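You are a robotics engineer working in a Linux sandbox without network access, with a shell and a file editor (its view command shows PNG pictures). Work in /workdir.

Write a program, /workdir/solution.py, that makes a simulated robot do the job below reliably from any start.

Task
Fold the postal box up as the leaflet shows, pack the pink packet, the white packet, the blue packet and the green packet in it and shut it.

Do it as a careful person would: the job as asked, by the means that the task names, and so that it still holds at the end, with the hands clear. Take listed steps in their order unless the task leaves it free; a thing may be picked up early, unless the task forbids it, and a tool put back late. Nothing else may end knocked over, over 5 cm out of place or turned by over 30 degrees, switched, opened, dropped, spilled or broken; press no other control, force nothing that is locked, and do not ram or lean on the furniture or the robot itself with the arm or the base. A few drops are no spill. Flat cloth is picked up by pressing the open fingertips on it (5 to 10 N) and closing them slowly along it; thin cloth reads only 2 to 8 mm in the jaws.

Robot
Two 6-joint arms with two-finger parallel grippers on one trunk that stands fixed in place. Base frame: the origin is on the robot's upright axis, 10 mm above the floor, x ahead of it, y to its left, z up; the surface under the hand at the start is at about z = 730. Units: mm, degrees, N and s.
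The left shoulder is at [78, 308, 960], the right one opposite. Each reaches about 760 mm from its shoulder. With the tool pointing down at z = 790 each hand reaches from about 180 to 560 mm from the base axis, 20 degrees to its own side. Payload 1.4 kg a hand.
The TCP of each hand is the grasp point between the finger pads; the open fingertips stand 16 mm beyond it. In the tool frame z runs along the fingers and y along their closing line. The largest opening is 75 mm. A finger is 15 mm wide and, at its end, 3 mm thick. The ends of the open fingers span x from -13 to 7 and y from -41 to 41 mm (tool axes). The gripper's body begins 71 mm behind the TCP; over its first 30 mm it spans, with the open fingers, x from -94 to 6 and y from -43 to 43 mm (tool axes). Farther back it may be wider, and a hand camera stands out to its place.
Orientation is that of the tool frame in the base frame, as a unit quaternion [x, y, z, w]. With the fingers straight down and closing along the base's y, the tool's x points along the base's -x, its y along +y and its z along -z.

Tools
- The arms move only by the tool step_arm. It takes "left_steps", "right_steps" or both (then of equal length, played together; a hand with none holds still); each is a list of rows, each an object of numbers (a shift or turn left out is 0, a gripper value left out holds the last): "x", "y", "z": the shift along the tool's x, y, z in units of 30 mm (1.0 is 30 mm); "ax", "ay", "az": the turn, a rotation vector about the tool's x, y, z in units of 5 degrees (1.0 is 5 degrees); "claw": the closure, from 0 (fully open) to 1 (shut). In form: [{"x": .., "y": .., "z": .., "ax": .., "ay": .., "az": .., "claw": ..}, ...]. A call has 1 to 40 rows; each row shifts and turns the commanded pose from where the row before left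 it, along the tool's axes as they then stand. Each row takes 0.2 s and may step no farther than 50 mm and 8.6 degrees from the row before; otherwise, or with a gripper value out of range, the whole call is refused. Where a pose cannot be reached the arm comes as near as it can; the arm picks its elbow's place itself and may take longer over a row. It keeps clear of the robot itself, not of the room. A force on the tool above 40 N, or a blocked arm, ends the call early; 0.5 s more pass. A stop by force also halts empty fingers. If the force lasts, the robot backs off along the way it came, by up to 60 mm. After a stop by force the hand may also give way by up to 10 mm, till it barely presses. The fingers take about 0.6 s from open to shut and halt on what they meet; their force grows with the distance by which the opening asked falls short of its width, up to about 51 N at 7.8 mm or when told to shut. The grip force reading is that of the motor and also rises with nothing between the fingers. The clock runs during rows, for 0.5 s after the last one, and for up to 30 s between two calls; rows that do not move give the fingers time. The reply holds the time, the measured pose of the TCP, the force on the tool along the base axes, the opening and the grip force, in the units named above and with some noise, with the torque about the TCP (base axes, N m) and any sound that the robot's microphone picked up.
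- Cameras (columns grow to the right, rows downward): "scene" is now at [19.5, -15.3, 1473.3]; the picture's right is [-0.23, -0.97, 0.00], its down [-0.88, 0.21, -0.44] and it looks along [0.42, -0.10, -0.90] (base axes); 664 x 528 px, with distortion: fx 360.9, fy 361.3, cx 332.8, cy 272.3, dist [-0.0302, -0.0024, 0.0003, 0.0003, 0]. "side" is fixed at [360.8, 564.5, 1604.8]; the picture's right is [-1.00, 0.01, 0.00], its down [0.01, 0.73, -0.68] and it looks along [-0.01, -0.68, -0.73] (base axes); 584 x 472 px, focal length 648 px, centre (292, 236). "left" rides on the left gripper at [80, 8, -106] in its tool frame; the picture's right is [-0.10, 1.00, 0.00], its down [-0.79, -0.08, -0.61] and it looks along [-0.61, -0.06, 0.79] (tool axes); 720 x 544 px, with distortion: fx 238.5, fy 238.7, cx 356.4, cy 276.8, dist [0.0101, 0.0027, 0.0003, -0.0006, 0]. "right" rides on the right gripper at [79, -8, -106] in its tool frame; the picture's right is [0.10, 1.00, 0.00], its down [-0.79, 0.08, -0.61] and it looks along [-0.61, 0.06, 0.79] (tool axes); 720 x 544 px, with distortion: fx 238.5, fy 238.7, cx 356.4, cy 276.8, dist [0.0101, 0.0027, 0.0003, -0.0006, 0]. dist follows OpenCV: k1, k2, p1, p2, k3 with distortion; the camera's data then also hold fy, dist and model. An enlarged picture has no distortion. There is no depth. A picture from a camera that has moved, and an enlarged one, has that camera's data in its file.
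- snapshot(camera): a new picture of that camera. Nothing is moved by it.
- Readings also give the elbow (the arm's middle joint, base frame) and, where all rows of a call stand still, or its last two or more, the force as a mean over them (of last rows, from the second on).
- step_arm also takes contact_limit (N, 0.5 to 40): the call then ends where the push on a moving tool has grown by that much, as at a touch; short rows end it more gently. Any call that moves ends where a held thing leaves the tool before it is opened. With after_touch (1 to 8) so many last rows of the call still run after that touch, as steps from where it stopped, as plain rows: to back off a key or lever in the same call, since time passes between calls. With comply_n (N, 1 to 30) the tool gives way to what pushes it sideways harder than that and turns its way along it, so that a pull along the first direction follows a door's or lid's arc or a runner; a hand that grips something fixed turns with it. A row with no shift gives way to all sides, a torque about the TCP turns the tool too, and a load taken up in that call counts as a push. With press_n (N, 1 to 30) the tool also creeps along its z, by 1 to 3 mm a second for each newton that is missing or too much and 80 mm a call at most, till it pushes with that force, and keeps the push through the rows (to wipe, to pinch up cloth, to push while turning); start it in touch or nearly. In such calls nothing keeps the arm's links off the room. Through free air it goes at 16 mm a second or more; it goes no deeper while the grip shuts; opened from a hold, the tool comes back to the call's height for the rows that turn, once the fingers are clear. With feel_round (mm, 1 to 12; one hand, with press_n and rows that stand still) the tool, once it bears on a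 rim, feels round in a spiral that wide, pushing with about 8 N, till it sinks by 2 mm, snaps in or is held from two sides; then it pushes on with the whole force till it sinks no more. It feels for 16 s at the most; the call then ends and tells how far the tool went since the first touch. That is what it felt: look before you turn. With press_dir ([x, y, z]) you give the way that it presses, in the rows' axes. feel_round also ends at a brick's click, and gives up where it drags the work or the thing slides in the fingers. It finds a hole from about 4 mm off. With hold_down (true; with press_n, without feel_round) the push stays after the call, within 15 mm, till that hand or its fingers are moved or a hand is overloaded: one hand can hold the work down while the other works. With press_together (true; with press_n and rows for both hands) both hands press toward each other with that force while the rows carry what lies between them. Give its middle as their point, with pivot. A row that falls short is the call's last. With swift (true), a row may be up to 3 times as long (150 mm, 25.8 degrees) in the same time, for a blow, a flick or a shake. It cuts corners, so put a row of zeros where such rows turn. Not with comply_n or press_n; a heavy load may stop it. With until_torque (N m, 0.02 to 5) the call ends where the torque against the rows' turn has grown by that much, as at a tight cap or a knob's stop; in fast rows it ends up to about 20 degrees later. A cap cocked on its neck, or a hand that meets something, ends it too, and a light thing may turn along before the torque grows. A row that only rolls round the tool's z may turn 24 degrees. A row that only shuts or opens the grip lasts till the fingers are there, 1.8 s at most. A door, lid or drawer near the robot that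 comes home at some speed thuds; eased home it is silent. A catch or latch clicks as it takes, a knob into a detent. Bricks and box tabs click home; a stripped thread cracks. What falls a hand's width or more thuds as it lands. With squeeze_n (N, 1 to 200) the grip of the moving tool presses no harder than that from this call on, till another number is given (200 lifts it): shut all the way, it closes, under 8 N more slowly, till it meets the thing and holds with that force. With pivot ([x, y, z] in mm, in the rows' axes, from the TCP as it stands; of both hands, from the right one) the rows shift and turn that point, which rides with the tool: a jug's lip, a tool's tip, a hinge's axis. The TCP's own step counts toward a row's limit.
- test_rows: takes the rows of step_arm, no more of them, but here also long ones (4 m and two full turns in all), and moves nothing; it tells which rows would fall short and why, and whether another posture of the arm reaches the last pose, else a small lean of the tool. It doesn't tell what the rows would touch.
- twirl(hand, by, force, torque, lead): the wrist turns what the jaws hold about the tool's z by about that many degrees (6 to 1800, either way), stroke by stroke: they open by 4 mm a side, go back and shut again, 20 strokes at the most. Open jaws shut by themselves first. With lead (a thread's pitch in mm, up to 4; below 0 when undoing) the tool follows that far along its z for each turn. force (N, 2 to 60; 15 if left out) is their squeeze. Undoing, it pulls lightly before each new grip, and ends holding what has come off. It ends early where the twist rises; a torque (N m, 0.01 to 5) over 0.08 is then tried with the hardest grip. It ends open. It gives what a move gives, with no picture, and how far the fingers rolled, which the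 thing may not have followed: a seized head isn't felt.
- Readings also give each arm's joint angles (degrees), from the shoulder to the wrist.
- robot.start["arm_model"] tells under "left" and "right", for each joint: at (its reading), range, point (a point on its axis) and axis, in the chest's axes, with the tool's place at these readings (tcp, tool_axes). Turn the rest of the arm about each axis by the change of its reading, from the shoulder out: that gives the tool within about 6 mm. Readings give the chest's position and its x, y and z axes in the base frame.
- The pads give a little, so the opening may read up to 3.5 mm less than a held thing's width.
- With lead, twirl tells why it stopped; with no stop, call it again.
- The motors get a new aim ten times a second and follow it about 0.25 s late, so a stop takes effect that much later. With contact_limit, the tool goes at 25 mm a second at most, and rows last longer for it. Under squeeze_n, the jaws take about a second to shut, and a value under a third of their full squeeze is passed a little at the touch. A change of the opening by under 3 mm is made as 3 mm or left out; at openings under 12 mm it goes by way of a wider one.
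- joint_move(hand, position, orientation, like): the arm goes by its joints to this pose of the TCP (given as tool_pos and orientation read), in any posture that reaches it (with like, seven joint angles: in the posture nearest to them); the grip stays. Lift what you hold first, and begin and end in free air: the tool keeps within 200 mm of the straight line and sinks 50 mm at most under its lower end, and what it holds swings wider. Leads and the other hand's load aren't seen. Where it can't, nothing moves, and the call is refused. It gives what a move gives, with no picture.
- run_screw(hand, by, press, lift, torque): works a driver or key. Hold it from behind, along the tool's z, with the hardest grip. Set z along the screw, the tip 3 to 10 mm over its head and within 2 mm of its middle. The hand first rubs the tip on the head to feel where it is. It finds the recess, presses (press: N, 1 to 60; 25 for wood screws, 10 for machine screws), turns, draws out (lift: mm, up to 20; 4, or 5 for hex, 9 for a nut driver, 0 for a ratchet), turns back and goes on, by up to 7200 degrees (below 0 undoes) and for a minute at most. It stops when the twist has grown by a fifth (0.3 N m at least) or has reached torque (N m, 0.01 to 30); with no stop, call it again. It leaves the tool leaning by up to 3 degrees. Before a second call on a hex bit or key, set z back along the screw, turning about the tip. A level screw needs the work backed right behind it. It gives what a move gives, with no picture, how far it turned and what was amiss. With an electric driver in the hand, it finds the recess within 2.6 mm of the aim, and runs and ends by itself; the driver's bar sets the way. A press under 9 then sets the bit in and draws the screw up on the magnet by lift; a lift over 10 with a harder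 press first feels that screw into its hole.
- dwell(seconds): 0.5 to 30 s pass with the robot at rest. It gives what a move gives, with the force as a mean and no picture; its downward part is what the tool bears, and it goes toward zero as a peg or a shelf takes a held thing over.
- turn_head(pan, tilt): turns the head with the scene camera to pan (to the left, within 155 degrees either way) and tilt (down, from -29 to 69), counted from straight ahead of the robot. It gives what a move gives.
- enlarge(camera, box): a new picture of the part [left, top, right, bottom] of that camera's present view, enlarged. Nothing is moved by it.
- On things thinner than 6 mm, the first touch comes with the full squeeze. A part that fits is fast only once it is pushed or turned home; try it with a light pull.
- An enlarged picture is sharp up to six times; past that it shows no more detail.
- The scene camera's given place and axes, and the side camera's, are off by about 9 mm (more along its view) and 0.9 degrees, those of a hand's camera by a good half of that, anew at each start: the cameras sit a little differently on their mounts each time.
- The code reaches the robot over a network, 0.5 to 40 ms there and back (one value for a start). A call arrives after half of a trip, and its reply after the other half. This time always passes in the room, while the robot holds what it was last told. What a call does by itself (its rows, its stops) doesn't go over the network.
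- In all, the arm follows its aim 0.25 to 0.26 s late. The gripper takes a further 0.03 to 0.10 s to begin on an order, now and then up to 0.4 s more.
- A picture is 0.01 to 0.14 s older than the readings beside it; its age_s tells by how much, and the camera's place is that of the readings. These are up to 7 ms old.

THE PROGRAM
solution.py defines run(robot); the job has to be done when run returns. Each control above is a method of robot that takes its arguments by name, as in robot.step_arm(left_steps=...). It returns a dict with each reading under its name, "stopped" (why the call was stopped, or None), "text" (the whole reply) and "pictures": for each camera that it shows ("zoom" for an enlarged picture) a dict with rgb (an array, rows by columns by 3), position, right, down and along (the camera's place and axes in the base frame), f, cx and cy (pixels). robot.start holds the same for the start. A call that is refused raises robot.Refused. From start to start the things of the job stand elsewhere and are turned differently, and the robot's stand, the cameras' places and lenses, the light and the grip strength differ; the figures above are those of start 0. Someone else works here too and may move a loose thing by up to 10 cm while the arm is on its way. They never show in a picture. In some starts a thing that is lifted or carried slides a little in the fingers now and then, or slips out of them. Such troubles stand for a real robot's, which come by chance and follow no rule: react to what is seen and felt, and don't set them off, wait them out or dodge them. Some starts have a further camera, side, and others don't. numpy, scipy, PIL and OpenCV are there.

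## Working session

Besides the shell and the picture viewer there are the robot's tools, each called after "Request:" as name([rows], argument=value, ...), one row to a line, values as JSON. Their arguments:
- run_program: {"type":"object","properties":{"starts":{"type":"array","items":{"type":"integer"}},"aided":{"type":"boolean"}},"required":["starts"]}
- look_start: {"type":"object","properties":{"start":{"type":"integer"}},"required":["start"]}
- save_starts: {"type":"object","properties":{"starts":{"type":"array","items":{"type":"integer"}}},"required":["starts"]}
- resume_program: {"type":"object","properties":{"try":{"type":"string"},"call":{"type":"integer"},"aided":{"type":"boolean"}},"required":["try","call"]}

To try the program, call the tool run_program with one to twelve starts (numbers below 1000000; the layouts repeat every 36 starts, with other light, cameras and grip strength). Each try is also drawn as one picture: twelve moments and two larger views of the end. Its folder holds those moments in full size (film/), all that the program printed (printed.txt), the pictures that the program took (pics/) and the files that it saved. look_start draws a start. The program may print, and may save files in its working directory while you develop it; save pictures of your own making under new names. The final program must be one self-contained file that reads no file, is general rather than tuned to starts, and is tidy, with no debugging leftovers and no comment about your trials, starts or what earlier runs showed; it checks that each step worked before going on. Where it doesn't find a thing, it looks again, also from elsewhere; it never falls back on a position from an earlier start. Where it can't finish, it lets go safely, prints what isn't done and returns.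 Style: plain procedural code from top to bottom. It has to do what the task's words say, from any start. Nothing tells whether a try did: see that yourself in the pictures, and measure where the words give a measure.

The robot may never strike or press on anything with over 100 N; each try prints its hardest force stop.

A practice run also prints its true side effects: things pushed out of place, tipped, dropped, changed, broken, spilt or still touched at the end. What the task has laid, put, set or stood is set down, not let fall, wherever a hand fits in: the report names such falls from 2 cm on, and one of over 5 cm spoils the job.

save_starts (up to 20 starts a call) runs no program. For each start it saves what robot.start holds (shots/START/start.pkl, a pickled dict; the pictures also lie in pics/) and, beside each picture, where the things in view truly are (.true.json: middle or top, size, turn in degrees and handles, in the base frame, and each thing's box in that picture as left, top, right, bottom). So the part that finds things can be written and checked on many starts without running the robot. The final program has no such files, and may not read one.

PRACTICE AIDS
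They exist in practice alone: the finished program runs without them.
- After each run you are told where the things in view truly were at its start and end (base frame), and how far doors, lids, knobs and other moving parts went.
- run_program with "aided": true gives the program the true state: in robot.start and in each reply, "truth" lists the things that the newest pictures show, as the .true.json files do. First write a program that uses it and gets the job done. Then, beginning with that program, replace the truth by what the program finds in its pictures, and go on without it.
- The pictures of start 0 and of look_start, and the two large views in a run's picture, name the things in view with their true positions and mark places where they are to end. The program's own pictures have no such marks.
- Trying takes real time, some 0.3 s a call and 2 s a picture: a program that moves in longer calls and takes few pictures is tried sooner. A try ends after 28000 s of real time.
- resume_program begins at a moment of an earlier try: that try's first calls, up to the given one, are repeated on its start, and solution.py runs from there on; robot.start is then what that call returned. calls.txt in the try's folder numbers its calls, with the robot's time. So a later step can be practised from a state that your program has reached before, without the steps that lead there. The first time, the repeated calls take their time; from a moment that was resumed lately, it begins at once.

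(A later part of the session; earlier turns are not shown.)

View /workdir/dev/m0.png

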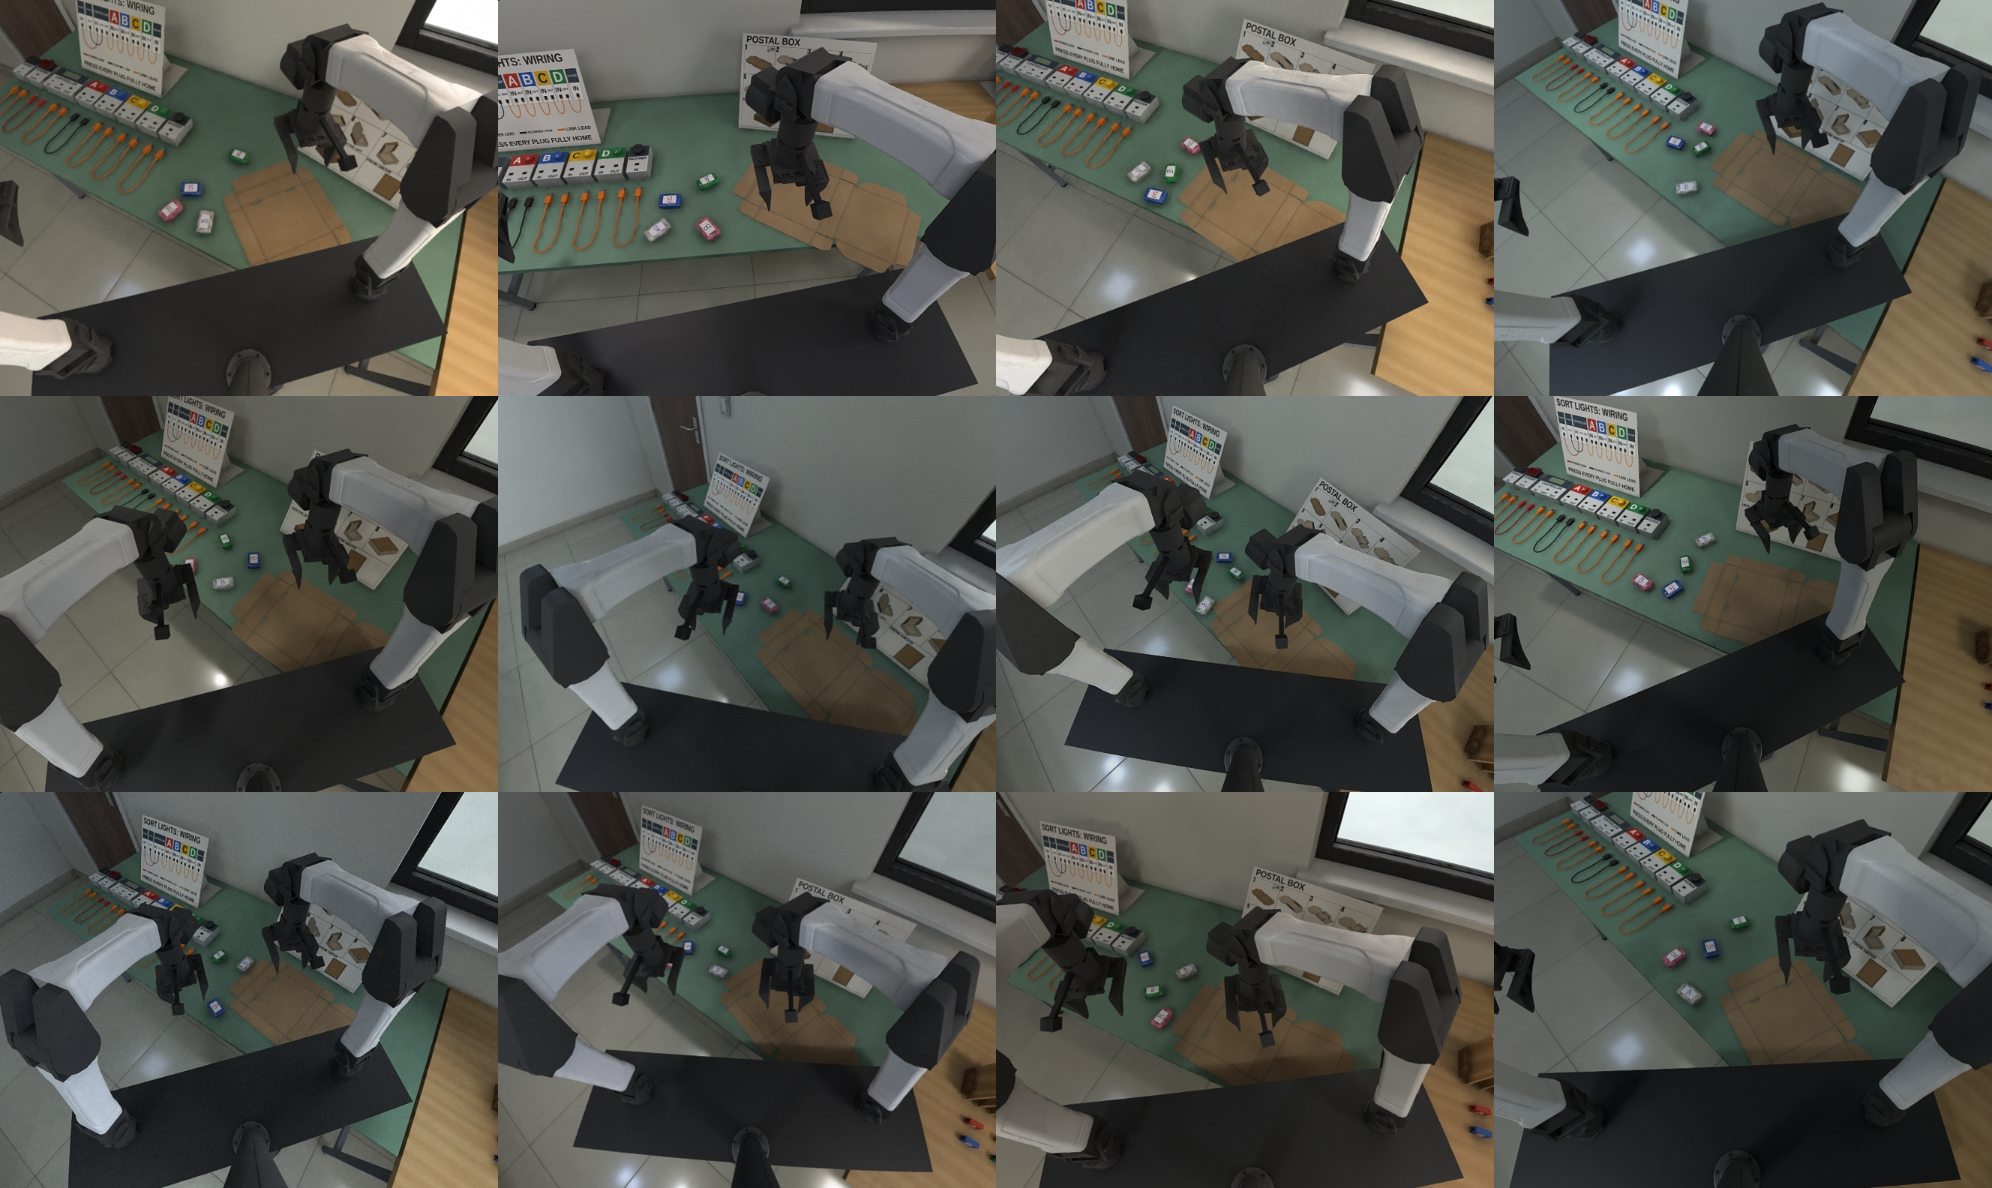

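```bash
cd /workdir && python3 -c "
import json
for s in (14,20):
    th={}
    import glob
    for f in glob.glob(f'shots/{s}/pics/*.true.json'):
        for t in json.load(open(f))['things']:
            th[t['name']]=t
    for n,t in th.items():
        t.pop('box',None); print(t)
"
cat > solution.py <<'E'
import numpy as np
def run(robot):
    r=robot.joint_move(hand='right',position=[250,-550,1050],orientation=[0,1,0,0])
    print(r['text'])
    r=robot.joint_move(hand='left',position=[250,550,1050],orientation=[0,1,0,0])
    print(r['text'])
    r=robot.turn_head(pan=-20,tilt=45)
    print(r['text'], list(r['pictures']))
    r=robot.snapshot(camera='scene')
    p=r['pictures']['scene']
    def proj(P):
        d=np.array(P)-p['position']; z=d@p['along']
        return p['cx']+p['f']*(d@p['right'])/z,p['cy']+p['f']*(d@p['down'])/z
    for t in r['truth']:
        print(t)
        if 'leaflet' in t['name']:
            l,tp,rr,b=t['box']
            robot.enlarge(camera='scene',box=[l,tp,rr,b])
            mx=(l+rr)//2; my=(tp+b)//2
            for bx in ([l,tp,mx+10,my+10],[mx-10,tp,rr,my+10],[l,my-10,mx+10,b],[mx-10,my-10,rr,b]):
                robot.enlarge(camera='scene',box=bx)
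    bs=np.array([t['box'] for t in r['truth'] if 'postal box' in t['name'] and 'leaflet' not in t['name'] and 'box' in t])
    robot.enlarge(camera='scene',box=[int(bs[:,0].min()),int(bs[:,1].min()),int(bs[:,2].max()),int(bs[:,3].max())])
E
```

```text
{'name': 'postal box', 'centre': [380.0, -173.0, 734.0], 'size': [213.0, 183.0, 3.0], 'yaw': 145.0, 'tilt': 0, 'foot_top_z': [733.0, 736.0]}
{'name': 'packet', 'centre': [652.0, -1.0, 747.0], 'size': [68.0, 42.0, 28.0], 'yaw': -48.0, 'tilt': 0, 'foot_top_z': [733.0, 761.0]}
{'name': 'postal box inside', 'top': [379.0, -174.0, 736.0], 'size': [186.0, 146.0], 'yaw': 145.0}
{'name': 'postal box left lid wing', 'centre': [346.0, -430.0, 734.0], 'handles': [[351.0, -447.0, 734.0]], 'moves': 'turns', 'axis': [-0.58, -0.82, 0.0], 'pivot': [333.0, -417.0, 734.0], 'now': 0.0, 'shut_open': [90.0, 0.0]}
{'name': 'postal box lid flap', 'centre': [188.0, -444.0, 734.0], 'handles': [[181.0, -454.0, 734.0]], 'moves': 'turns', 'axis': [-0.82, 0.58, 0.0], 'pivot': [200.0, -428.0, 734.0], 'now': 0.0, 'shut_open': [90.0, 0.0]}
{'name': 'postal box lid', 'centre': [250.0, -358.0, 734.0], 'moves': 'turns', 'axis': [-0.82, 0.58, 0.0], 'pivot': [300.0, -287.0, 734.0], 'now': 0.0, 'shut_open': [90.0, 0.0]}
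{'name': 'postal box left back ear', 'centre': [420.0, -342.0, 734.0], 'handles': [[401.0, -353.0, 734.0]], 'moves': 'turns', 'axis': [-0.82, 0.58, 0.0], 'pivot': [436.0, -321.0, 734.0], 'now': 0.0, 'shut_open': [90.0, 0.0]}
{'name': 'postal box back wall', 'centre': [313.0, -268.0, 734.0], 'moves': 'turns', 'axis': [-0.82, 0.58, 0.0], 'pivot': [327.0, -248.0, 734.0], 'now': -0.0, 'shut_open': [90.0, 0.0]}
{'name': 'postal box right lid wing', 'centre': [149.0, -291.0, 734.0], 'handles': [[132.0, -292.0, 734.0]], 'moves': 'turns', 'axis': [0.58, 0.82, 0.0], 'pivot': [166.0, -299.0, 734.0], 'now': 0.0, 'shut_open': [90.0, 0.0]}
{'name': 'postal box leaflet', 'centre': [553.0, -446.0, 866.0], 'size': [420.0, 193.0, 265.0], 'yaw': -134.0, 'tilt': 0, 'foot_top_z': [733.0, 998.0]}
{'name': 'postal box right back ear', 'centre': [207.0, -192.0, 734.0], 'handles': [[199.0, -211.0, 734.0]], 'moves': 'turns', 'axis': [-0.82, 0.58, 0.0], 'pivot': [222.0, -169.0, 734.0], 'now': 0.0, 'shut_open': [90.0, 0.0]}
{'name': 'postal box left side', 'centre': [487.0, -248.0, 734.0], 'moves': 'turns', 'axis': [-0.58, -0.82, 0.0], 'pivot': [467.0, -234.0, 734.0], 'now': 0.0, 'shut_open': [90.0, 0.0]}
{'name': 'postal box right side', 'centre': [273.0, -98.0, 734.0], 'moves': 'turns', 'axis': [0.58, 0.82, 0.0], 'pivot': [293.0, -112.0, 734.0], 'now': 0.0, 'shut_open': [90.0, 0.0]}
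{'name': 'postal box', 'centre': [524.0, -50.0, 747.0], 'size': [213.0, 183.0, 3.0], 'yaw': 127.0, 'tilt': 0, 'foot_top_z': [745.0, 748.0]}
{'name': 'packet', 'centre': [742.0, 85.0, 759.0], 'size': [68.0, 42.0, 28.0], 'yaw': 173.0, 'tilt': 0, 'foot_top_z': [745.0, 773.0]}
{'name': 'postal box inside', 'top': [523.0, -51.0, 748.0], 'size': [186.0, 146.0], 'yaw': 127.0}
{'name': 'postal box right lid wing', 'centre': [269.0, -94.0, 747.0], 'handles': [[252.0, -90.0, 747.0]], 'moves': 'turns', 'axis': [0.79, 0.61, 0.0], 'pivot': [282.0, -107.0, 747.0], 'now': 0.0, 'shut_open': [90.0, 0.0]}
{'name': 'postal box right back ear', 'centre': [353.0, -17.0, 747.0], 'handles': [[340.0, -33.0, 747.0]], 'moves': 'turns', 'axis': [-0.61, 0.79, 0.0], 'pivot': [374.0, 0.0, 747.0], 'now': 0.0, 'shut_open': [90.0, 0.0]}
{'name': 'postal box lid', 'centre': [344.0, -188.0, 747.0], 'moves': 'turns', 'axis': [-0.61, 0.79, 0.0], 'pivot': [413.0, -135.0, 747.0], 'now': 0.0, 'shut_open': [90.0, 0.0]}
{'name': 'postal box back wall', 'centre': [432.0, -121.0, 747.0], 'moves': 'turns', 'axis': [-0.61, 0.79, 0.0], 'pivot': [451.0, -106.0, 747.0], 'now': -0.0, 'shut_open': [90.0, 0.0]}
{'name': 'postal box lid flap', 'centre': [260.0, -252.0, 747.0], 'handles': [[251.0, -260.0, 747.0]], 'moves': 'turns', 'axis': [-0.61, 0.79, 0.0], 'pivot': [276.0, -240.0, 747.0], 'now': 0.0, 'shut_open': [90.0, 0.0]}
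{'name': 'postal box right side', 'centre': [445.0, 53.0, 747.0], 'moves': 'turns', 'axis': [0.79, 0.61, 0.0], 'pivot': [459.0, 34.0, 747.0], 'now': 0.0, 'shut_open': [90.0, 0.0]}
{'name': 'postal box left lid wing', 'centre': [415.0, -286.0, 747.0], 'handles': [[415.0, -303.0, 747.0]], 'moves': 'turns', 'axis': [-0.79, -0.61, 0.0], 'pivot': [406.0, -269.0, 747.0], 'now': 0.0, 'shut_open': [90.0, 0.0]}
{'name': 'postal box left back ear', 'centre': [512.0, -224.0, 747.0], 'handles': [[490.0, -229.0, 747.0]], 'moves': 'turns', 'axis': [-0.61, 0.79, 0.0], 'pivot': [534.0, -208.0, 747.0], 'now': 0.0, 'shut_open': [90.0, 0.0]}
{'name': 'postal box right front ear', 'centre': [538.0, 125.0, 747.0], 'handles': [[559.0, 135.0, 747.0]], 'moves': 'turns', 'axis': [0.61, -0.79, 0.0], 'pivot': [514.0, 107.0, 747.0], 'now': -0.0, 'shut_open': [90.0, 0.0]}
{'name': 'postal box left side', 'centre': [604.0, -154.0, 747.0], 'moves': 'turns', 'axis': [-0.79, -0.61, 0.0], 'pivot': [589.0, -135.0, 747.0], 'now': 0.0, 'shut_open': [90.0, 0.0]}
```

Request:
run_program(starts=[20], aided=true)

```text
start 20: the program crashed; ended at 0 s after 1 calls; force stops 0; side effects: none; picture: runs/003_start20/film.png
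truly, at the start (base frame, mm): postal box middle [524.0, -50.0, 747.0], turned 127.0 degrees; packet middle [617.0, 361.0, 758.0], turned -163.0 degrees; postal box inside top [523.0, -51.0, 748.0], turned 127.0 degrees; packet middle [498.0, 195.0, 755.0], turned 49.0 degrees; packet middle [673.0, 246.0, 756.0], turned -139.0 degrees; packet middle [742.0, 85.0, 759.0], turned 173.0 degrees; postal box right lid wing middle [269.0, -94.0, 747.0], turned to 0.0 degrees (shut 90.0, open 0.0); postal box right back ear middle [353.0, -17.0, 747.0], turned to 0.0 degrees (shut 90.0, open 0.0); postal box lid middle [344.0, -188.0, 747.0], turned to 0.0 degrees (shut 90.0, open 0.0); postal box back wall middle [432.0, -121.0, 747.0], turned to -0.0 degrees (shut 90.0, open 0.0); postal box lid flap middle [260.0, -252.0, 747.0], turned to 0.0 degrees (shut 90.0, open 0.0); postal box right side middle [445.0, 53.0, 747.0], turned to 0.0 degrees (shut 90.0, open 0.0); postal box left lid wing middle [415.0, -286.0, 747.0], turned to 0.0 degrees (shut 90.0, open 0.0); postal box left back ear middle [512.0, -224.0, 747.0], turned to 0.0 degrees (shut 90.0, open 0.0); postal box right front ear middle [538.0, 125.0, 747.0], turned to -0.0 degrees (shut 90.0, open 0.0); postal box left side middle [604.0, -154.0, 747.0], turned to 0.0 degrees (shut 90.0, open 0.0)
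truly, at the end (base frame, mm): postal box middle [524.0, -50.0, 747.0], turned 127.0 degrees; packet middle [617.0, 361.0, 758.0], turned -163.0 degrees; postal box inside top [523.0, -51.0, 748.0], turned 127.0 degrees; packet middle [498.0, 195.0, 755.0], turned 49.0 degrees; packet middle [673.0, 246.0, 756.0], turned -139.0 degrees; packet middle [742.0, 85.0, 759.0], turned 173.0 degrees; postal box right lid wing middle [269.0, -94.0, 747.0], turned to 0.0 degrees (shut 90.0, open 0.0); postal box right back ear middle [353.0, -17.0, 747.0], turned to 0.0 degrees (shut 90.0, open 0.0); postal box lid middle [344.0, -188.0, 747.0], turned to 0.0 degrees (shut 90.0, open 0.0); postal box back wall middle [432.0, -121.0, 747.0], turned to -0.0 degrees (shut 90.0, open 0.0); postal box lid flap middle [260.0, -252.0, 747.0], turned to 0.0 degrees (shut 90.0, open 0.0); postal box right side middle [445.0, 53.0, 747.0], turned to 0.0 degrees (shut 90.0, open 0.0); postal box left lid wing middle [415.0, -286.0, 747.0], turned to 0.0 degrees (shut 90.0, open 0.0); postal box left back ear middle [512.0, -224.0, 747.0], turned to 0.0 degrees (shut 90.0, open 0.0); postal box right front ear middle [538.0, 125.0, 747.0], turned to -0.0 degrees (shut 90.0, open 0.0); postal box left side middle [604.0, -154.0, 747.0], turned to 0.0 degrees (shut 90.0, open 0.0)
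truly, parts that move: postal box right lid wing turns from 90 (shut) to 0 (open) degrees: 0 at the start, 0 to 0 on the way, 0 at the end; postal box right back ear turns from 90 (shut) to 0 (open) degrees: 0 at the start, 0 to 0 on the way, 0 at the end; postal box lid turns from 90 (shut) to 0 (open) degrees: 0 at the start, 0 to 0 on the way, 0 at the end; postal box back wall turns from 90 (shut) to 0 (open) degrees: -0 at the start, -0 to -0 on the way, -0 at the end; postal box lid flap turns from 90 (shut) to 0 (open) degrees: 0 at the start, 0 to 0 on the way, 0 at the end; postal box right side turns from 90 (shut) to 0 (open) degrees: 0 at the start, 0 to 0 on the way, 0 at the end; postal box left lid wing turns from 90 (shut) to 0 (open) degrees: 0 at the start, 0 to 0 on the way, 0 at the end; postal box left back ear turns from 90 (shut) to 0 (open) degrees: 0 at the start, 0 to 0 on the way, 0 at the end
Traceback (most recent call last):
  File "solution.py", line 3, in run
    r=robot.joint_move(hand='right',position=[250,-550,1050],orientation=[0,1,0,0])
Refused: it found no way there; nothing moved
```

```bash
cd /workdir && cat > dev/kin0.py <<'E'
import pickle,numpy as np
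from scipy.spatial.transform import Rotation as Rot
np.set_printoptions(precision=2,suppress=True,linewidth=160)
def fk(m,q):
    R=np.eye(3);t=np.zeros(3);pts=[];axs=[]
    for i in range(7):
        a=np.array(m['axis'][i]);p=np.array(m['point'][i])
        pts.append(R@p+t);axs.append(R@a)
        Ri=Rot.from_rotvec(a*np.radians(q[i]-m['at'][i])).as_matrix()
        t=t+R@(p-Ri@p);R=R@Ri
    return R@np.array(m['tcp'])+t,R@np.array(m['tool_axes']).T,np.array(pts),np.array(axs)
for s in (0,1,7):
    st=pickle.load(open(f'shots/{s}/start.pkl','rb'))
    print(st['chest position'],st['chest axes'])
    for h in ('left','right'):
        m=st['arm_model'][h]
        p,R,pts,axs=fk(m,[0,0,0,90,0,90,0])
        print(s,h,p);print(R.T.ravel());print(np.hstack([pts,axs]))
E
python3 dev/kin0.py
```

```text
[-0.1, -0.0, 959.9] [[1.0, -0.0002, 0.0], [0.0002, 1.0, 0.0], [0.0, 0.0, 1.0]]
0 left [565.29 299.97 279.98]
[-0.  0. -1. -0.  1.  0.  1. -0. -0.]
[[ 60.   300.   -40.9    0.     0.    -1.  ]
 [ 79.96 299.95   0.     0.     1.     0.  ]
 [ 79.96 299.95   0.     0.     0.     0.  ]
 [ 80.   300.02 264.03   0.     1.     0.  ]
 [325.01 300.   324.     0.     1.     0.  ]
 [398.99 299.97 363.52   0.    -0.     1.  ]
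 [434.32 300.   324.    -1.     0.     0.  ]]
0 right [ 565.34 -299.95  280.07]
[ 0. -0. -1. -0.  1.  0.  1.  0.  0.]
[[  60.   -300.    -40.9     0.      0.      1.  ]
 [  79.99 -299.97   -0.     -0.      1.      0.  ]
 [  79.99 -299.97   -0.      0.      0.      0.  ]
 [  80.04 -299.95  264.03   -0.      1.      0.  ]
 [ 324.98 -299.93  323.99   -0.      1.      0.  ]
 [ 399.   -300.02  363.52    0.      0.     -1.  ]
 [ 434.29 -299.97  324.03    1.      0.      0.  ]]
[-0.1, -0.0, 959.9] [[1.0, -0.0005, 0.0], [0.0005, 1.0, 0.0], [0.0, 0.0, 1.0]]
1 left [565.42 300.02 280.  ]
[-0. -0. -1.  0.  1. -0.  1.  0.  0.]
[[ 60.   300.   -40.9    0.     0.    -1.  ]
 [ 79.99 299.95   0.     0.     1.     0.  ]
 [ 79.99 299.95   0.     0.     0.     0.  ]
 [ 80.03 299.96 263.98   0.     1.     0.  ]
 [325.07 299.96 324.02   0.     1.    -0.  ]
 [399.12 299.95 363.45  -0.     0.     1.  ]
 [434.38 299.97 323.92  -1.    -0.    -0.  ]]
1 right [ 565.26 -300.    279.93]
[-0.  0. -1.  0.  1.  0.  1.  0. -0.]
[[  60.   -300.    -40.9     0.      0.      1.  ]
 [  79.96 -299.98   -0.     -0.      1.      0.  ]
 [  79.96 -299.98   -0.      0.      0.      0.  ]
 [  79.97 -299.96  264.03   -0.      1.      0.  ]
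 [ 324.99 -299.95  323.98   -0.      1.      0.  ]
 [ 398.94 -300.04  363.48   -0.     -0.     -1.  ]
 [ 434.31 -300.06  323.98    1.      0.     -0.  ]]
[-0.0, -0.1, 960.1] [[1.0, 0.0, 0.0], [0.0, 1.0, 0.0], [0.0, 0.0, 1.0]]
7 left [565.25 300.02 279.97]
[ 0. -0. -1.  0.  1.  0.  1.  0.  0.]
[[ 60.   300.   -40.9    0.     0.    -1.  ]
 [ 80.02 299.96   0.    -0.     1.     0.  ]
 [ 80.02 299.96   0.     0.     0.     0.  ]
 [ 80.01 300.01 263.98  -0.     1.    -0.  ]
 [325.03 299.96 323.96  -0.     1.    -0.  ]
 [398.98 300.07 363.41  -0.     0.     1.  ]
 [434.24 300.05 323.92  -1.    -0.    -0.  ]]
7 right [ 565.19 -299.98  280.08]
[ 0. -0. -1. -0.  1.  0.  1.  0.  0.]
[[  60.   -300.    -40.9     0.      0.      1.  ]
 [  80.01 -299.95    0.      0.      1.      0.  ]
 [  80.01 -299.95    0.      0.      0.      0.  ]
 [  80.02 -300.01  263.98    0.      1.      0.  ]
 [ 324.94 -300.03  323.98    0.      1.      0.  ]
 [ 398.9  -300.03  363.51    0.     -0.     -1.  ]
 [ 434.25 -299.98  324.06    1.      0.      0.  ]]
```

```bash
cd /workdir && cat > dev/base0.py <<'E'
import numpy as np, cv2
from scipy.spatial.transform import Rotation as Rot
np.set_printoptions(precision=1,suppress=True,linewidth=200)
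SIDE={'left':1,'right':-1}
R0=np.array([[0,0,1.],[0,1,0],[-1,0,0]])
LO=np.array([-148,-88,2,-88,2,-118.]);HI=np.array([173,118,175,88,178,118.])
def rx(a):
    c,s=np.cos(np.radians(a)),np.sin(np.radians(a));return np.array([[1,0,0],[0,c,-s],[0,s,c]])
def ry(a):
    c,s=np.cos(np.radians(a)),np.sin(np.radians(a));return np.array([[c,0,s],[0,1,0],[-s,0,c]])
def rz(a):
    c,s=np.cos(np.radians(a)),np.sin(np.radians(a));return np.array([[c,-s,0],[s,c,0],[0,0,1]])
def fk(h,q):
    s=SIDE[h]
    R=rz(-s*q[0]);p=np.array([60,300*s,960.])+R@[20,0,0];pts=[p]
    R=R@ry(q[1]);p=p+R@[0,0,264];pts.append(p)
    R=R@ry(q[2]-90);p=p+R@[245,0,60];pts.append(p)
    R=R@ry(q[3]);p=p+R@[74,0,0];pts.append(p)
    R=R@rz(s*(q[4]-90))@rx(-s*q[5]);p=p+R@[166.3,0,-44]
    return p,R@R0,pts
def ik(h,p,R):
    s=SIDE[h]
    W=p-44*R[:,0]-166.3*R[:,2]-[60,300*s,960]
    a=np.degrees(np.arctan2(W[1],W[0]))
    M=rz(-a)@R@R0.T
    yaw=np.degrees(np.arcsin(np.clip(M[1,0],-1,1)))
    pitch=np.degrees(np.arctan2(-M[2,0],M[0,0]))
    roll=np.degrees(np.arctan2(-M[1,2],M[1,1]))
    r=np.hypot(W[0],W[1])-20-74*np.cos(np.radians(pitch));z=W[2]+74*np.sin(np.radians(pitch))
    d=np.hypot(r,z);L=np.hypot(245,60)
    c=(d*d-264**2-L*L)/(2*264*L)
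    if abs(c)>1: return None
    e=np.degrees(np.arccos(c))
    q2=np.degrees(np.arctan2(r,z)-np.arctan2(L*np.sin(np.radians(e)),264+L*c))
    q3=e+np.degrees(np.arctan2(60,245))
    q4=pitch-q2-q3+90
    return np.array([-s*a,q2,q3,q4,90+s*yaw,-s*roll])
E
cat > dev/t.py <<'E'
from base0 import *
import pickle
for s in (0,1,7):
    st=pickle.load(open(f'../shots/{s}/start.pkl','rb'))
    for h in SIDE:
        q=np.delete(st[h+'_joint angles'],2)
        p,R,_=fk(h,q)
        print(p,st[h+'_tool_pos'],q,ik(h,np.array(st[h+'_tool_pos']),Rot.from_quat(st[h+'_orientation']).as_matrix()))
E
cd dev; python3 t.py; cd ..
cat dev/base0.py > solution.py; cat >> solution.py <<'E'
def pose(r,h): return np.array(r[h+'_tool_pos']),Rot.from_quat(r[h+'_orientation']).as_matrix()
def rows(a,b,step=30):
    rv=Rot.from_matrix(a[1].T@b[1]).as_rotvec()
    n=int(max(np.linalg.norm(b[0]-a[0])/step,np.degrees(np.linalg.norm(rv))/7))+1
    out=[];R=a[1]
    for i in range(n):
        d=R.T@(b[0]-a[0])/n/30; w=np.degrees(rv)/n/5
        out.append(dict(x=d[0],y=d[1],z=d[2],ax=w[0],ay=w[1],az=w[2]))
        R=R@Rot.from_rotvec(rv/n).as_matrix()
    return out
DOWN=np.diag([-1.,1,-1])
def run(robot):
    r=robot.start
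    cmd={h:pose(r,h) for h in SIDE}
    def go(h,p,R):
        t=(np.array(p,float),R)
        r=robot.step_arm(**{h+'_steps':rows(cmd[h],t)})
        cmd[h]=t
        m=pose(r,h)
        print(h,r['time_s'],r['stopped'],t[0],m[0]-t[0],np.delete(r[h+'_joint angles'],2)-ik(h,*t),r[h+'_ft_force'],list(r['pictures']))
        return r
    r=go('right',[280,-520,1020],rz(-40)@DOWN); print(r['text'])
    go('left',[280,520,1020],rz(40)@DOWN)
    for i in range(3): go('left',[280,520,1020],rz(40)@DOWN)
    go('left',[450,400,950],rz(40)@DOWN)
    for i in range(3): go('left',[450,400,950],rz(40)@DOWN)
    for i in range(8): go('left',[450,400,950+2*i],rz(40)@DOWN)
    for i in range(8): go('left',[450,400+2*i,964],rz(40)@DOWN)
    go('left',[280,520,1020],rz(40)@DOWN)
    print(robot.test_rows(left_steps=[dict(x=-10),dict(x=-5)])['text'])
    r=robot.turn_head(pan=-20,tilt=50)
    r=robot.snapshot(camera='scene')
    for t in r['truth']:
        if 'leaflet' in t['name']:
            l,tp,rr,b=t['box']
            robot.enlarge(camera='scene',box=[l,tp,rr,b])
            mx=(l+rr)//2; my=(tp+b)//2
            for bx in ([l,tp,mx+10,my+10],[mx-10,tp,rr,my+10],[l,my-10,mx+10,b],[mx-10,my-10,rr,b]):
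                robot.enlarge(camera='scene',box=bx)
    bs=np.array([t['box'] for t in r['truth'] if 'postal box' in t['name'] and 'leaflet' not in t['name'] and 'box' in t])
    robot.enlarge(camera='scene',box=[int(bs[:,0].min()),int(bs[:,1].min()),int(bs[:,2].max()),int(bs[:,3].max())])
E
```

```text
[ 285.5  424.6 1000.2] [286.0, 424.5, 1000.1] [-24.4   5.7  94.1  80.4  90.8 -24.1] [-24.4   5.9  94.   80.5  90.8 -24. ]
[ 320.  -230.8  992.9] [320.0, -230.5, 992.6] [12.6  8.5 92.5 78.8 89.6 12.6] [12.7  8.5 92.6 78.7 89.6 12.7]
[ 278.   437.1 1009.5] [278.2, 437.1, 1009.3] [-27.2   5.6  92.1  82.5  90.8 -27. ] [-27.2   5.7  92.1  82.5  90.8 -27. ]
[ 298.1 -143.9 1015.9] [298.0, -144.1, 1015.9] [28.7 12.5 82.7 85.8 89.5 28.7] [28.7 12.5 82.7 85.8 89.5 28.6]
[287.  419.2 957.8] [287.0, 419.4, 958.0] [-23.3   6.1 103.4  71.2  90.8 -23.2] [-23.4   6.1 103.4  71.2  90.8 -23.2]
[ 361.3 -287.2  960.5] [361.0, -287.1, 960.4] [ 1.9 15.9 90.8 73.  89.5  1.8] [ 1.9 15.9 90.8 73.  89.4  1.8]
```

Request:
run_program(starts=[20], aided=true)

```text
start 20: the program crashed; ended at 29 s after 29 calls; force stops 0; side effects: none; picture: runs/004_start20/film.png
truly, at the start (base frame, mm): postal box middle [524.0, -50.0, 747.0], turned 127.0 degrees; packet middle [617.0, 361.0, 758.0], turned -163.0 degrees; postal box inside top [523.0, -51.0, 748.0], turned 127.0 degrees; packet middle [498.0, 195.0, 755.0], turned 49.0 degrees; packet middle [673.0, 246.0, 756.0], turned -139.0 degrees; packet middle [742.0, 85.0, 759.0], turned 173.0 degrees; postal box right lid wing middle [269.0, -94.0, 747.0], turned to 0.0 degrees (shut 90.0, open 0.0); postal box right back ear middle [353.0, -17.0, 747.0], turned to 0.0 degrees (shut 90.0, open 0.0); postal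 box lid middle [344.0, -188.0, 747.0], turned to 0.0 degrees (shut 90.0, open 0.0); postal box back wall middle [432.0, -121.0, 747.0], turned to -0.0 degrees (shut 90.0, open 0.0); postal box lid flap middle [260.0, -252.0, 747.0], turned to 0.0 degrees (shut 90.0, open 0.0); postal box right side middle [445.0, 53.0, 747.0], turned to 0.0 degrees (shut 90.0, open 0.0); postal box left lid wing middle [415.0, -286.0, 747.0], turned to 0.0 degrees (shut 90.0, open 0.0); postal box left back ear middle [512.0, -224.0, 747.0], turned to 0.0 degrees (shut 90.0, open 0.0); postal box right front ear middle [538.0, 125.0, 747.0], turned to -0.0 degrees (shut 90.0, open 0.0); postal box left side middle [604.0, -154.0, 747.0], turned to 0.0 degrees (shut 90.0, open 0.0)
truly, at the end (base frame, mm): postal box middle [524.0, -50.0, 747.0], turned 127.0 degrees; packet middle [617.0, 361.0, 758.0], turned -163.0 degrees; postal box inside top [523.0, -51.0, 748.0], turned 127.0 degrees; packet middle [498.0, 195.0, 755.0], turned 49.0 degrees; packet middle [673.0, 246.0, 756.0], turned -139.0 degrees; packet middle [742.0, 85.0, 759.0], turned 173.0 degrees; plywood divider middle [131.0, -702.0, 804.0], turned -130.0 degrees; plywood divider middle [107.0, -731.0, 804.0], turned -130.0 degrees; postal box left lid wing middle [415.0, -286.0, 747.0], turned to 0.0 degrees (shut 90.0, open 0.0); postal box lid flap middle [260.0, -252.0, 747.0], turned to 0.0 degrees (shut 90.0, open 0.0); plywood divider middle [82.0, -760.0, 804.0], turned -130.0 degrees; divider holder middle [82.0, -760.0, 757.0], turned -130.0 degrees; postal box lid middle [344.0, -188.0, 747.0], turned to 0.0 degrees (shut 90.0, open 0.0); plywood divider middle [58.0, -790.0, 804.0], turned -130.0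 degrees
truly, parts that move: postal box right lid wing turns from 90 (shut) to 0 (open) degrees: 0 at the start, 0 to 0 on the way, 0 at the end; postal box right back ear turns from 90 (shut) to 0 (open) degrees: 0 at the start, 0 to 0 on the way, 0 at the end; postal box lid turns from 90 (shut) to 0 (open) degrees: 0 at the start, 0 to 0 on the way, 0 at the end; postal box back wall turns from 90 (shut) to 0 (open) degrees: -0 at the start, -0 to -0 on the way, -0 at the end; postal box lid flap turns from 90 (shut) to 0 (open) degrees: 0 at the start, 0 to 0 on the way, 0 at the end; postal box right side turns from 90 (shut) to 0 (open) degrees: 0 at the start, 0 to 0 on the way, 0 at the end; postal box left lid wing turns from 90 (shut) to 0 (open) degrees: 0 at the start, 0 to 0 on the way, 0 at the end; postal box left back ear turns from 90 (shut) to 0 (open) degrees: 0 at the start, 0 to 0 on the way, 0 at the end
0.7 -0.2 -0.4] [-7.0, -1.6, -2.2] []
left 14.3 None [450. 400. 950.] [-2.5  0.5  1.9] [-0.3 -1.1  1.5 -0.7 -0.2 -0.4] [-6.3, -1.2, -2.1] []
left 15.0 None [450. 400. 952.] [-1.5  1.   1.2] [-0.3 -1.1  1.6 -1.  -0.2 -0.4] [-6.5, -2.4, -2.0] []
left 15.8 None [450. 400. 954.] [-1.1  1.2  1. ] [-0.3 -1.1  1.6 -1.2 -0.2 -0.4] [-8.6, -1.9, -3.2] []
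left 16.5 None [450. 400. 956.] [-0.8  0.9  0.8] [-0.3 -1.   1.4 -1.1 -0.2 -0.4] [-8.1, -2.0, -2.8] []
left 17.2 None [450. 400. 958.] [-0.8  0.6  0.7] [-0.3 -1.   1.4 -1.  -0.2 -0.3] [-11.3, -2.8, -3.7] []
left 18.0 None [450. 400. 960.] [-0.7  0.8  1.3] [-0.3 -1.1  1.5 -1.1 -0.2 -0.3] [-5.7, -0.8, -2.4] []
left 18.7 None [450. 400. 962.] [-0.5  0.8  1.1] [-0.2 -0.9  1.2 -1.  -0.2 -0.3] [-9.4, -1.5, -4.8] []
left 19.4 None [450. 400. 964.] [-0.6  0.9  1.2] [-0.3 -1.1  1.4 -1.  -0.2 -0.3] [-6.7, -1.1, -1.4] []
left 20.2 None [450. 400. 964.] [-0.5  0.9  1.2] [-0.3 -1.1  1.4 -1.  -0.2 -0.3] [-5.5, -2.4, -3.1] []
left 20.9 None [450. 402. 964.] [-0.7 -0.6  1.3] [-0.1 -1.3  1.7 -1.2 -0.2 -0. ] [-5.6, -2.3, -1.9] []
left 21.6 None [450. 404. 964.] [ 0.1 -1.1  2. ] [ 0.  -1.1  1.3 -1.  -0.2  0.1] [-6.0, -2.3, -2.3] []
left 22.4 None [450. 406. 964.] [-0.1 -2.4  2. ] [ 0.2 -1.4  1.8 -1.2 -0.2  0.4] [-4.6, -2.1, -1.1] []
left 23.3 None [450. 408. 964.] [-0.3 -2.9  1.6] [ 0.2 -1.4  1.9 -1.2 -0.2  0.4] [-11.0, -5.6, -4.1] []
left 24.1 None [450. 410. 964.] [ 0.4 -3.1  2.6] [ 0.3 -1.2  1.3 -0.9 -0.2  0.5] [-7.9, -3.3, -3.2] []
left 24.8 None [450. 412. 964.] [ 0.4 -2.2  2.3] [ 0.2 -1.2  1.5 -1.1 -0.2  0.4] [0.4, -1.1, 0.5] []
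left 25.5 None [450. 414. 964.] [-0.7 -2.6  2.2] [ 0.2 -1.4  1.7 -1.  -0.2  0.5] [-6.1, -2.2, -2.6] []
left 27.5 None [ 280.  520. 1020.] [ 1.6  1.4 -3.6] [ 0.1  0.2  0.5 -0.8  0.1  0.5] [3.4, 3.5, 1.6] []
left hand would fall short: row 1, 2 (row 1: joint 4 at its end (1 is at the shoulder); short by 291.0 mm and 0.0 degrees; no clear posture reaches the last pose from here)
Traceback (most recent call last):
  File "solution.py", line 78, in run
    robot.enlarge(camera='scene',box=[int(bs[:,0].min()),int(bs[:,1].min()),int(bs[:,2].max()),int(bs[:,3].max())])
                                          ~~^^^^^
IndexError: too many indices for array: array is 1-dimensional, but 2 were indexed
```

```bash
cd /workdir && d=$(ls -d runs/* | tail -1); echo $d; ls $d $d/pics; cat $d/calls.txt | cut -c1-150 | head -5
```

```text
runs/004_start20
runs/004_start20:
calls.txt
film
film.png
pics
printed.txt
solution.py

runs/004_start20/pics:
000_left.json
000_left.png
000_right.json
000_right.png
000_scene.json
000_scene.png
000_side.json
000_side.png
034_scene.json
034_scene.png
1 4.1 s step_arm
2 7.0 s step_arm
3 7.7 s step_arm
4 8.5 s step_arm
5 9.2 s step_arm
```

```bash
cd /workdir && head -32 runs/004_start20/printed.txt
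```

```text
right 4.1 None [ 280. -520. 1020.] [ 4.2 -1.6 -2. ] [ 0.5 -0.7  1.2 -2.1  0.4  0.5] [0.3, -1.2, 0.1] []
time_s: 4.1
left_tool_pos: [271.3, 195.7, 1024.1]
left_orientation: [0.001, 1.0, 0.002, 0.0]
left_ft_force: [-0.2, 1.5, -0.6]
left_ft_torque: [-0.01, 0.0, -0.01]
left_width: 74.9
left_finger_force: 0.2
left_joint angles: [22.4, 1.5, 0.0, 93.0, 85.5, 90.2, 22.3]
left_elbow: [84.9, 290.1, 1224.1]
right_tool_pos: [284.2, -521.6, 1018.0]
right_orientation: [0.342, 0.94, -0.009, 0.012]
right_ft_force: [0.3, -1.2, 0.1]
right_ft_torque: [-0.08, -0.1, 0.07]
right_width: 74.9
right_finger_force: 0.1
right_joint angles: [-43.9, 18.8, 0.0, 73.7, 85.9, 90.4, -3.9]
right_elbow: [136.0, -373.1, 1210.1]
right joints allow a turn about the tool's z of: [130.0, -120.0]
chest position: [0.2, -0.2, 960.0]
chest axes: [[1.0, 0.0, 0.0], [0.0, 1.0, 0.0], [0.0, 0.0, 1.0]]
head pan, tilt: [6.7, 54.6]
left 7.0 None [ 280.  520. 1020.] [-0.1 -0.9  1.1] [ 0.1 -0.6  0.5 -0.4  0.1  0.4] [-5.0, -5.7, -3.8] []
left 7.7 None [ 280.  520. 1020.] [ 0.  -0.7  1.2] [ 0.1 -0.7  0.5 -0.4  0.2  0.4] [-1.4, -3.2, -1.5] []
left 8.5 None [ 280.  520. 1020.] [ 0.  -0.7  1.2] [ 0.1 -0.7  0.5 -0.4  0.2  0.4] [-2.1, -4.0, -2.1] []
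left 9.2 None [ 280.  520. 1020.] [ 0.  -0.7  1.2] [ 0.1 -0.7  0.5 -0.4  0.2  0.4] [-2.5, -2.5, -1.6] []
left 11.3 None [450. 400. 950.] [-2.8  0.7  1.9] [-0.3 -1.1  1.5 -0.6 -0.2 -0.4] [-9.6, -3.1, -3.4] []
left 12.1 None [450. 400. 950.] [-2.5  0.5  1.9] [-0.3 -1.1  1.5 -0.7 -0.2 -0.4] [-5.7, -0.8, -2.8] []
left 12.8 None [450. 400. 950.] [-2.5  0.5  1.9] [-0.3 -1.1  1.5 -0.7 -0.2 -0.4] [-5.4, -0.8, -1.2] []
left 13.6 None [450. 400. 950.] [-2.5  0.5  1.9] [-0.3 -1.1  1.5 -0.7 -0.2 -0.4] [-7.0, -1.6, -2.2] []
left 14.3 None [450. 400. 950.] [-2.5  0.5  1.9] [-0.3 -1.1  1.5 -0.7 -0.2 -0.4] [-6.3, -1.2, -2.1] []
left 15.0 None [450. 400. 952.] [-1.5  1.   1.2] [-0.3 -1.1  1.6 -1.  -0.2 -0.4] [-6.5, -2.4, -2.0] []
```

View /workdir/runs/004_start20/pics/034_scene.png

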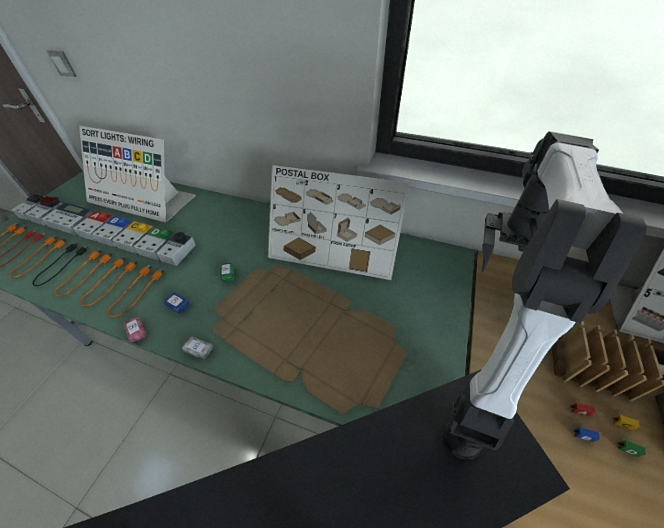

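```bash
cd /workdir && tail -3 runs/004_start20/calls.txt; cat > solution.py <<'E'
def run(robot):
    for bx in ([268,163,340,240],[335,170,408,248],[266,222,400,282],[205,255,415,420],[205,258,310,345],[290,300,410,420]):
        r=robot.enlarge(camera='scene',box=bx)
    print({k:(v if k!='rgb' else v.shape) for k,v in r['pictures']['zoom'].items()}, list(r))
    print(r['truth'][:3], len(r['truth']))
E
```

```text
27 27.5 s test_rows
28 28.8 s turn_head
29 28.9 s snapshot
```

Request:
resume_program(try="004_start20", call=29, aided=true)

```text
start 20: the program ran to its end; ended at 29 s after 6 calls; force stops 0; side effects: none; picture: runs/005_start20/film.png
truly, at the start (base frame, mm): postal box middle [524.0, -50.0, 747.0], turned 127.0 degrees; packet middle [617.0, 361.0, 758.0], turned -163.0 degrees; postal box inside top [523.0, -51.0, 748.0], turned 127.0 degrees; packet middle [498.0, 195.0, 755.0], turned 49.0 degrees; packet middle [673.0, 246.0, 756.0], turned -139.0 degrees; packet middle [742.0, 85.0, 759.0], turned 173.0 degrees; postal box right lid wing middle [269.0, -94.0, 747.0], turned to 0.0 degrees (shut 90.0, open 0.0); postal box right back ear middle [353.0, -17.0, 747.0], turned to 0.0 degrees (shut 90.0, open 0.0); postal box lid middle [344.0, -188.0, 747.0], turned to 0.0 degrees (shut 90.0, open 0.0); postal box back wall middle [432.0, -121.0, 747.0], turned to -0.0 degrees (shut 90.0, open 0.0); postal box lid flap middle [260.0, -252.0, 747.0], turned to 0.0 degrees (shut 90.0, open 0.0); postal box right side middle [445.0, 53.0, 747.0], turned to 0.0 degrees (shut 90.0, open 0.0); postal box left lid wing middle [415.0, -286.0, 747.0], turned to 0.0 degrees (shut 90.0, open 0.0); postal box left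 back ear middle [512.0, -224.0, 747.0], turned to 0.0 degrees (shut 90.0, open 0.0); postal box right front ear middle [538.0, 125.0, 747.0], turned to -0.0 degrees (shut 90.0, open 0.0); postal box left side middle [604.0, -154.0, 747.0], turned to 0.0 degrees (shut 90.0, open 0.0)
truly, at the end (base frame, mm): postal box middle [524.0, -50.0, 747.0], turned 127.0 degrees; packet middle [617.0, 361.0, 758.0], turned -163.0 degrees; postal box inside top [523.0, -51.0, 748.0], turned 127.0 degrees; packet middle [498.0, 195.0, 755.0], turned 49.0 degrees; packet middle [673.0, 246.0, 756.0], turned -139.0 degrees; packet middle [742.0, 85.0, 759.0], turned 173.0 degrees; plywood divider middle [131.0, -702.0, 804.0], turned -130.0 degrees; plywood divider middle [107.0, -731.0, 804.0], turned -130.0 degrees; postal box left lid wing middle [415.0, -286.0, 747.0], turned to 0.0 degrees (shut 90.0, open 0.0); postal box lid flap middle [260.0, -252.0, 747.0], turned to 0.0 degrees (shut 90.0, open 0.0); plywood divider middle [82.0, -760.0, 804.0], turned -130.0 degrees; divider holder middle [82.0, -760.0, 757.0], turned -130.0 degrees; postal box lid middle [344.0, -188.0, 747.0], turned to 0.0 degrees (shut 90.0, open 0.0); plywood divider middle [58.0, -790.0, 804.0], turned -130.0 degrees
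truly, parts that move: postal box right lid wing turns from 90 (shut) to 0 (open) degrees: 0 at the start, 0 to 0 on the way, 0 at the end; postal box right back ear turns from 90 (shut) to 0 (open) degrees: 0 at the start, 0 to 0 on the way, 0 at the end; postal box lid turns from 90 (shut) to 0 (open) degrees: 0 at the start, 0 to 0 on the way, 0 at the end; postal box back wall turns from 90 (shut) to 0 (open) degrees: -0 at the start, -0 to -0 on the way, -0 at the end; postal box lid flap turns from 90 (shut) to 0 (open) degrees: 0 at the start, 0 to 0 on the way, 0 at the end; postal box right side turns from 90 (shut) to 0 (open) degrees: 0 at the start, 0 to 0 on the way, 0 at the end; postal box left lid wing turns from 90 (shut) to 0 (open) degrees: 0 at the start, 0 to 0 on the way, 0 at the end; postal box left back ear turns from 90 (shut) to 0 (open) degrees: 0 at the start, 0 to 0 on the way, 0 at the end
{'position': array([  35. ,  -29.5, 1491. ]), 'right': array([-0.3421, -0.9397,  0.    ]), 'down': array([-0.7208,  0.2624, -0.6415]), 'along': array([ 0.6028, -0.2195, -0.7671]), 'f': 1317.1, 'cx': 257.1, 'cy': -119.6, 'age_s': 0.099, 'rgb': (524, 664, 3)} ['stopped', 'text', '4.32 times; it has an f, cx and cy of its own', 'truth', 'pictures']
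[{'name': 'postal box', 'centre': [524.0, -50.0, 747.0], 'size': [213.0, 183.0, 3.0], 'yaw': 127.0, 'tilt': 0, 'foot_top_z': [745.0, 748.0]}, {'name': 'packet', 'centre': [617.0, 361.0, 758.0], 'size': [70.0, 44.0, 26.0], 'yaw': -163.0, 'tilt': 0, 'foot_top_z': [745.0, 771.0]}, {'name': 'postal box inside', 'top': [523.0, -51.0, 748.0], 'size': [186.0, 146.0], 'yaw': 127.0}] 14
```

```bash
cd /workdir && ls runs/005_start20/pics; python3 -c "
import cv2,glob,numpy as np
f=sorted(glob.glob('runs/005_start20/pics/*zoom.png'))
ims=[cv2.imread(x) for x in f]
print([i.shape for i in ims])
def h(l): 
    return np.hstack([cv2.resize(i,(int(i.shape[1]*900/i.shape[0]),900),interpolation=cv2.INTER_CUBIC) for i in l])
cv2.imwrite('dev/a.png',h(ims[:2]));cv2.imwrite('dev/b.png',np.clip(h(ims[4:6])*1.8,0,255).astype(np.uint8));cv2.imwrite('dev/c.png',ims[2])
"
```

```text
035_scene.json
035_scene.png
036_zoom.json
036_zoom.png
037_zoom.json
037_zoom.png
038_zoom.json
038_zoom.png
039_zoom.json
039_zoom.png
040_zoom.json
040_zoom.png
041_zoom.json
041_zoom.png
[(524, 664, 3), (524, 664, 3), (524, 664, 3), (524, 664, 3), (524, 664, 3), (524, 664, 3)]
```

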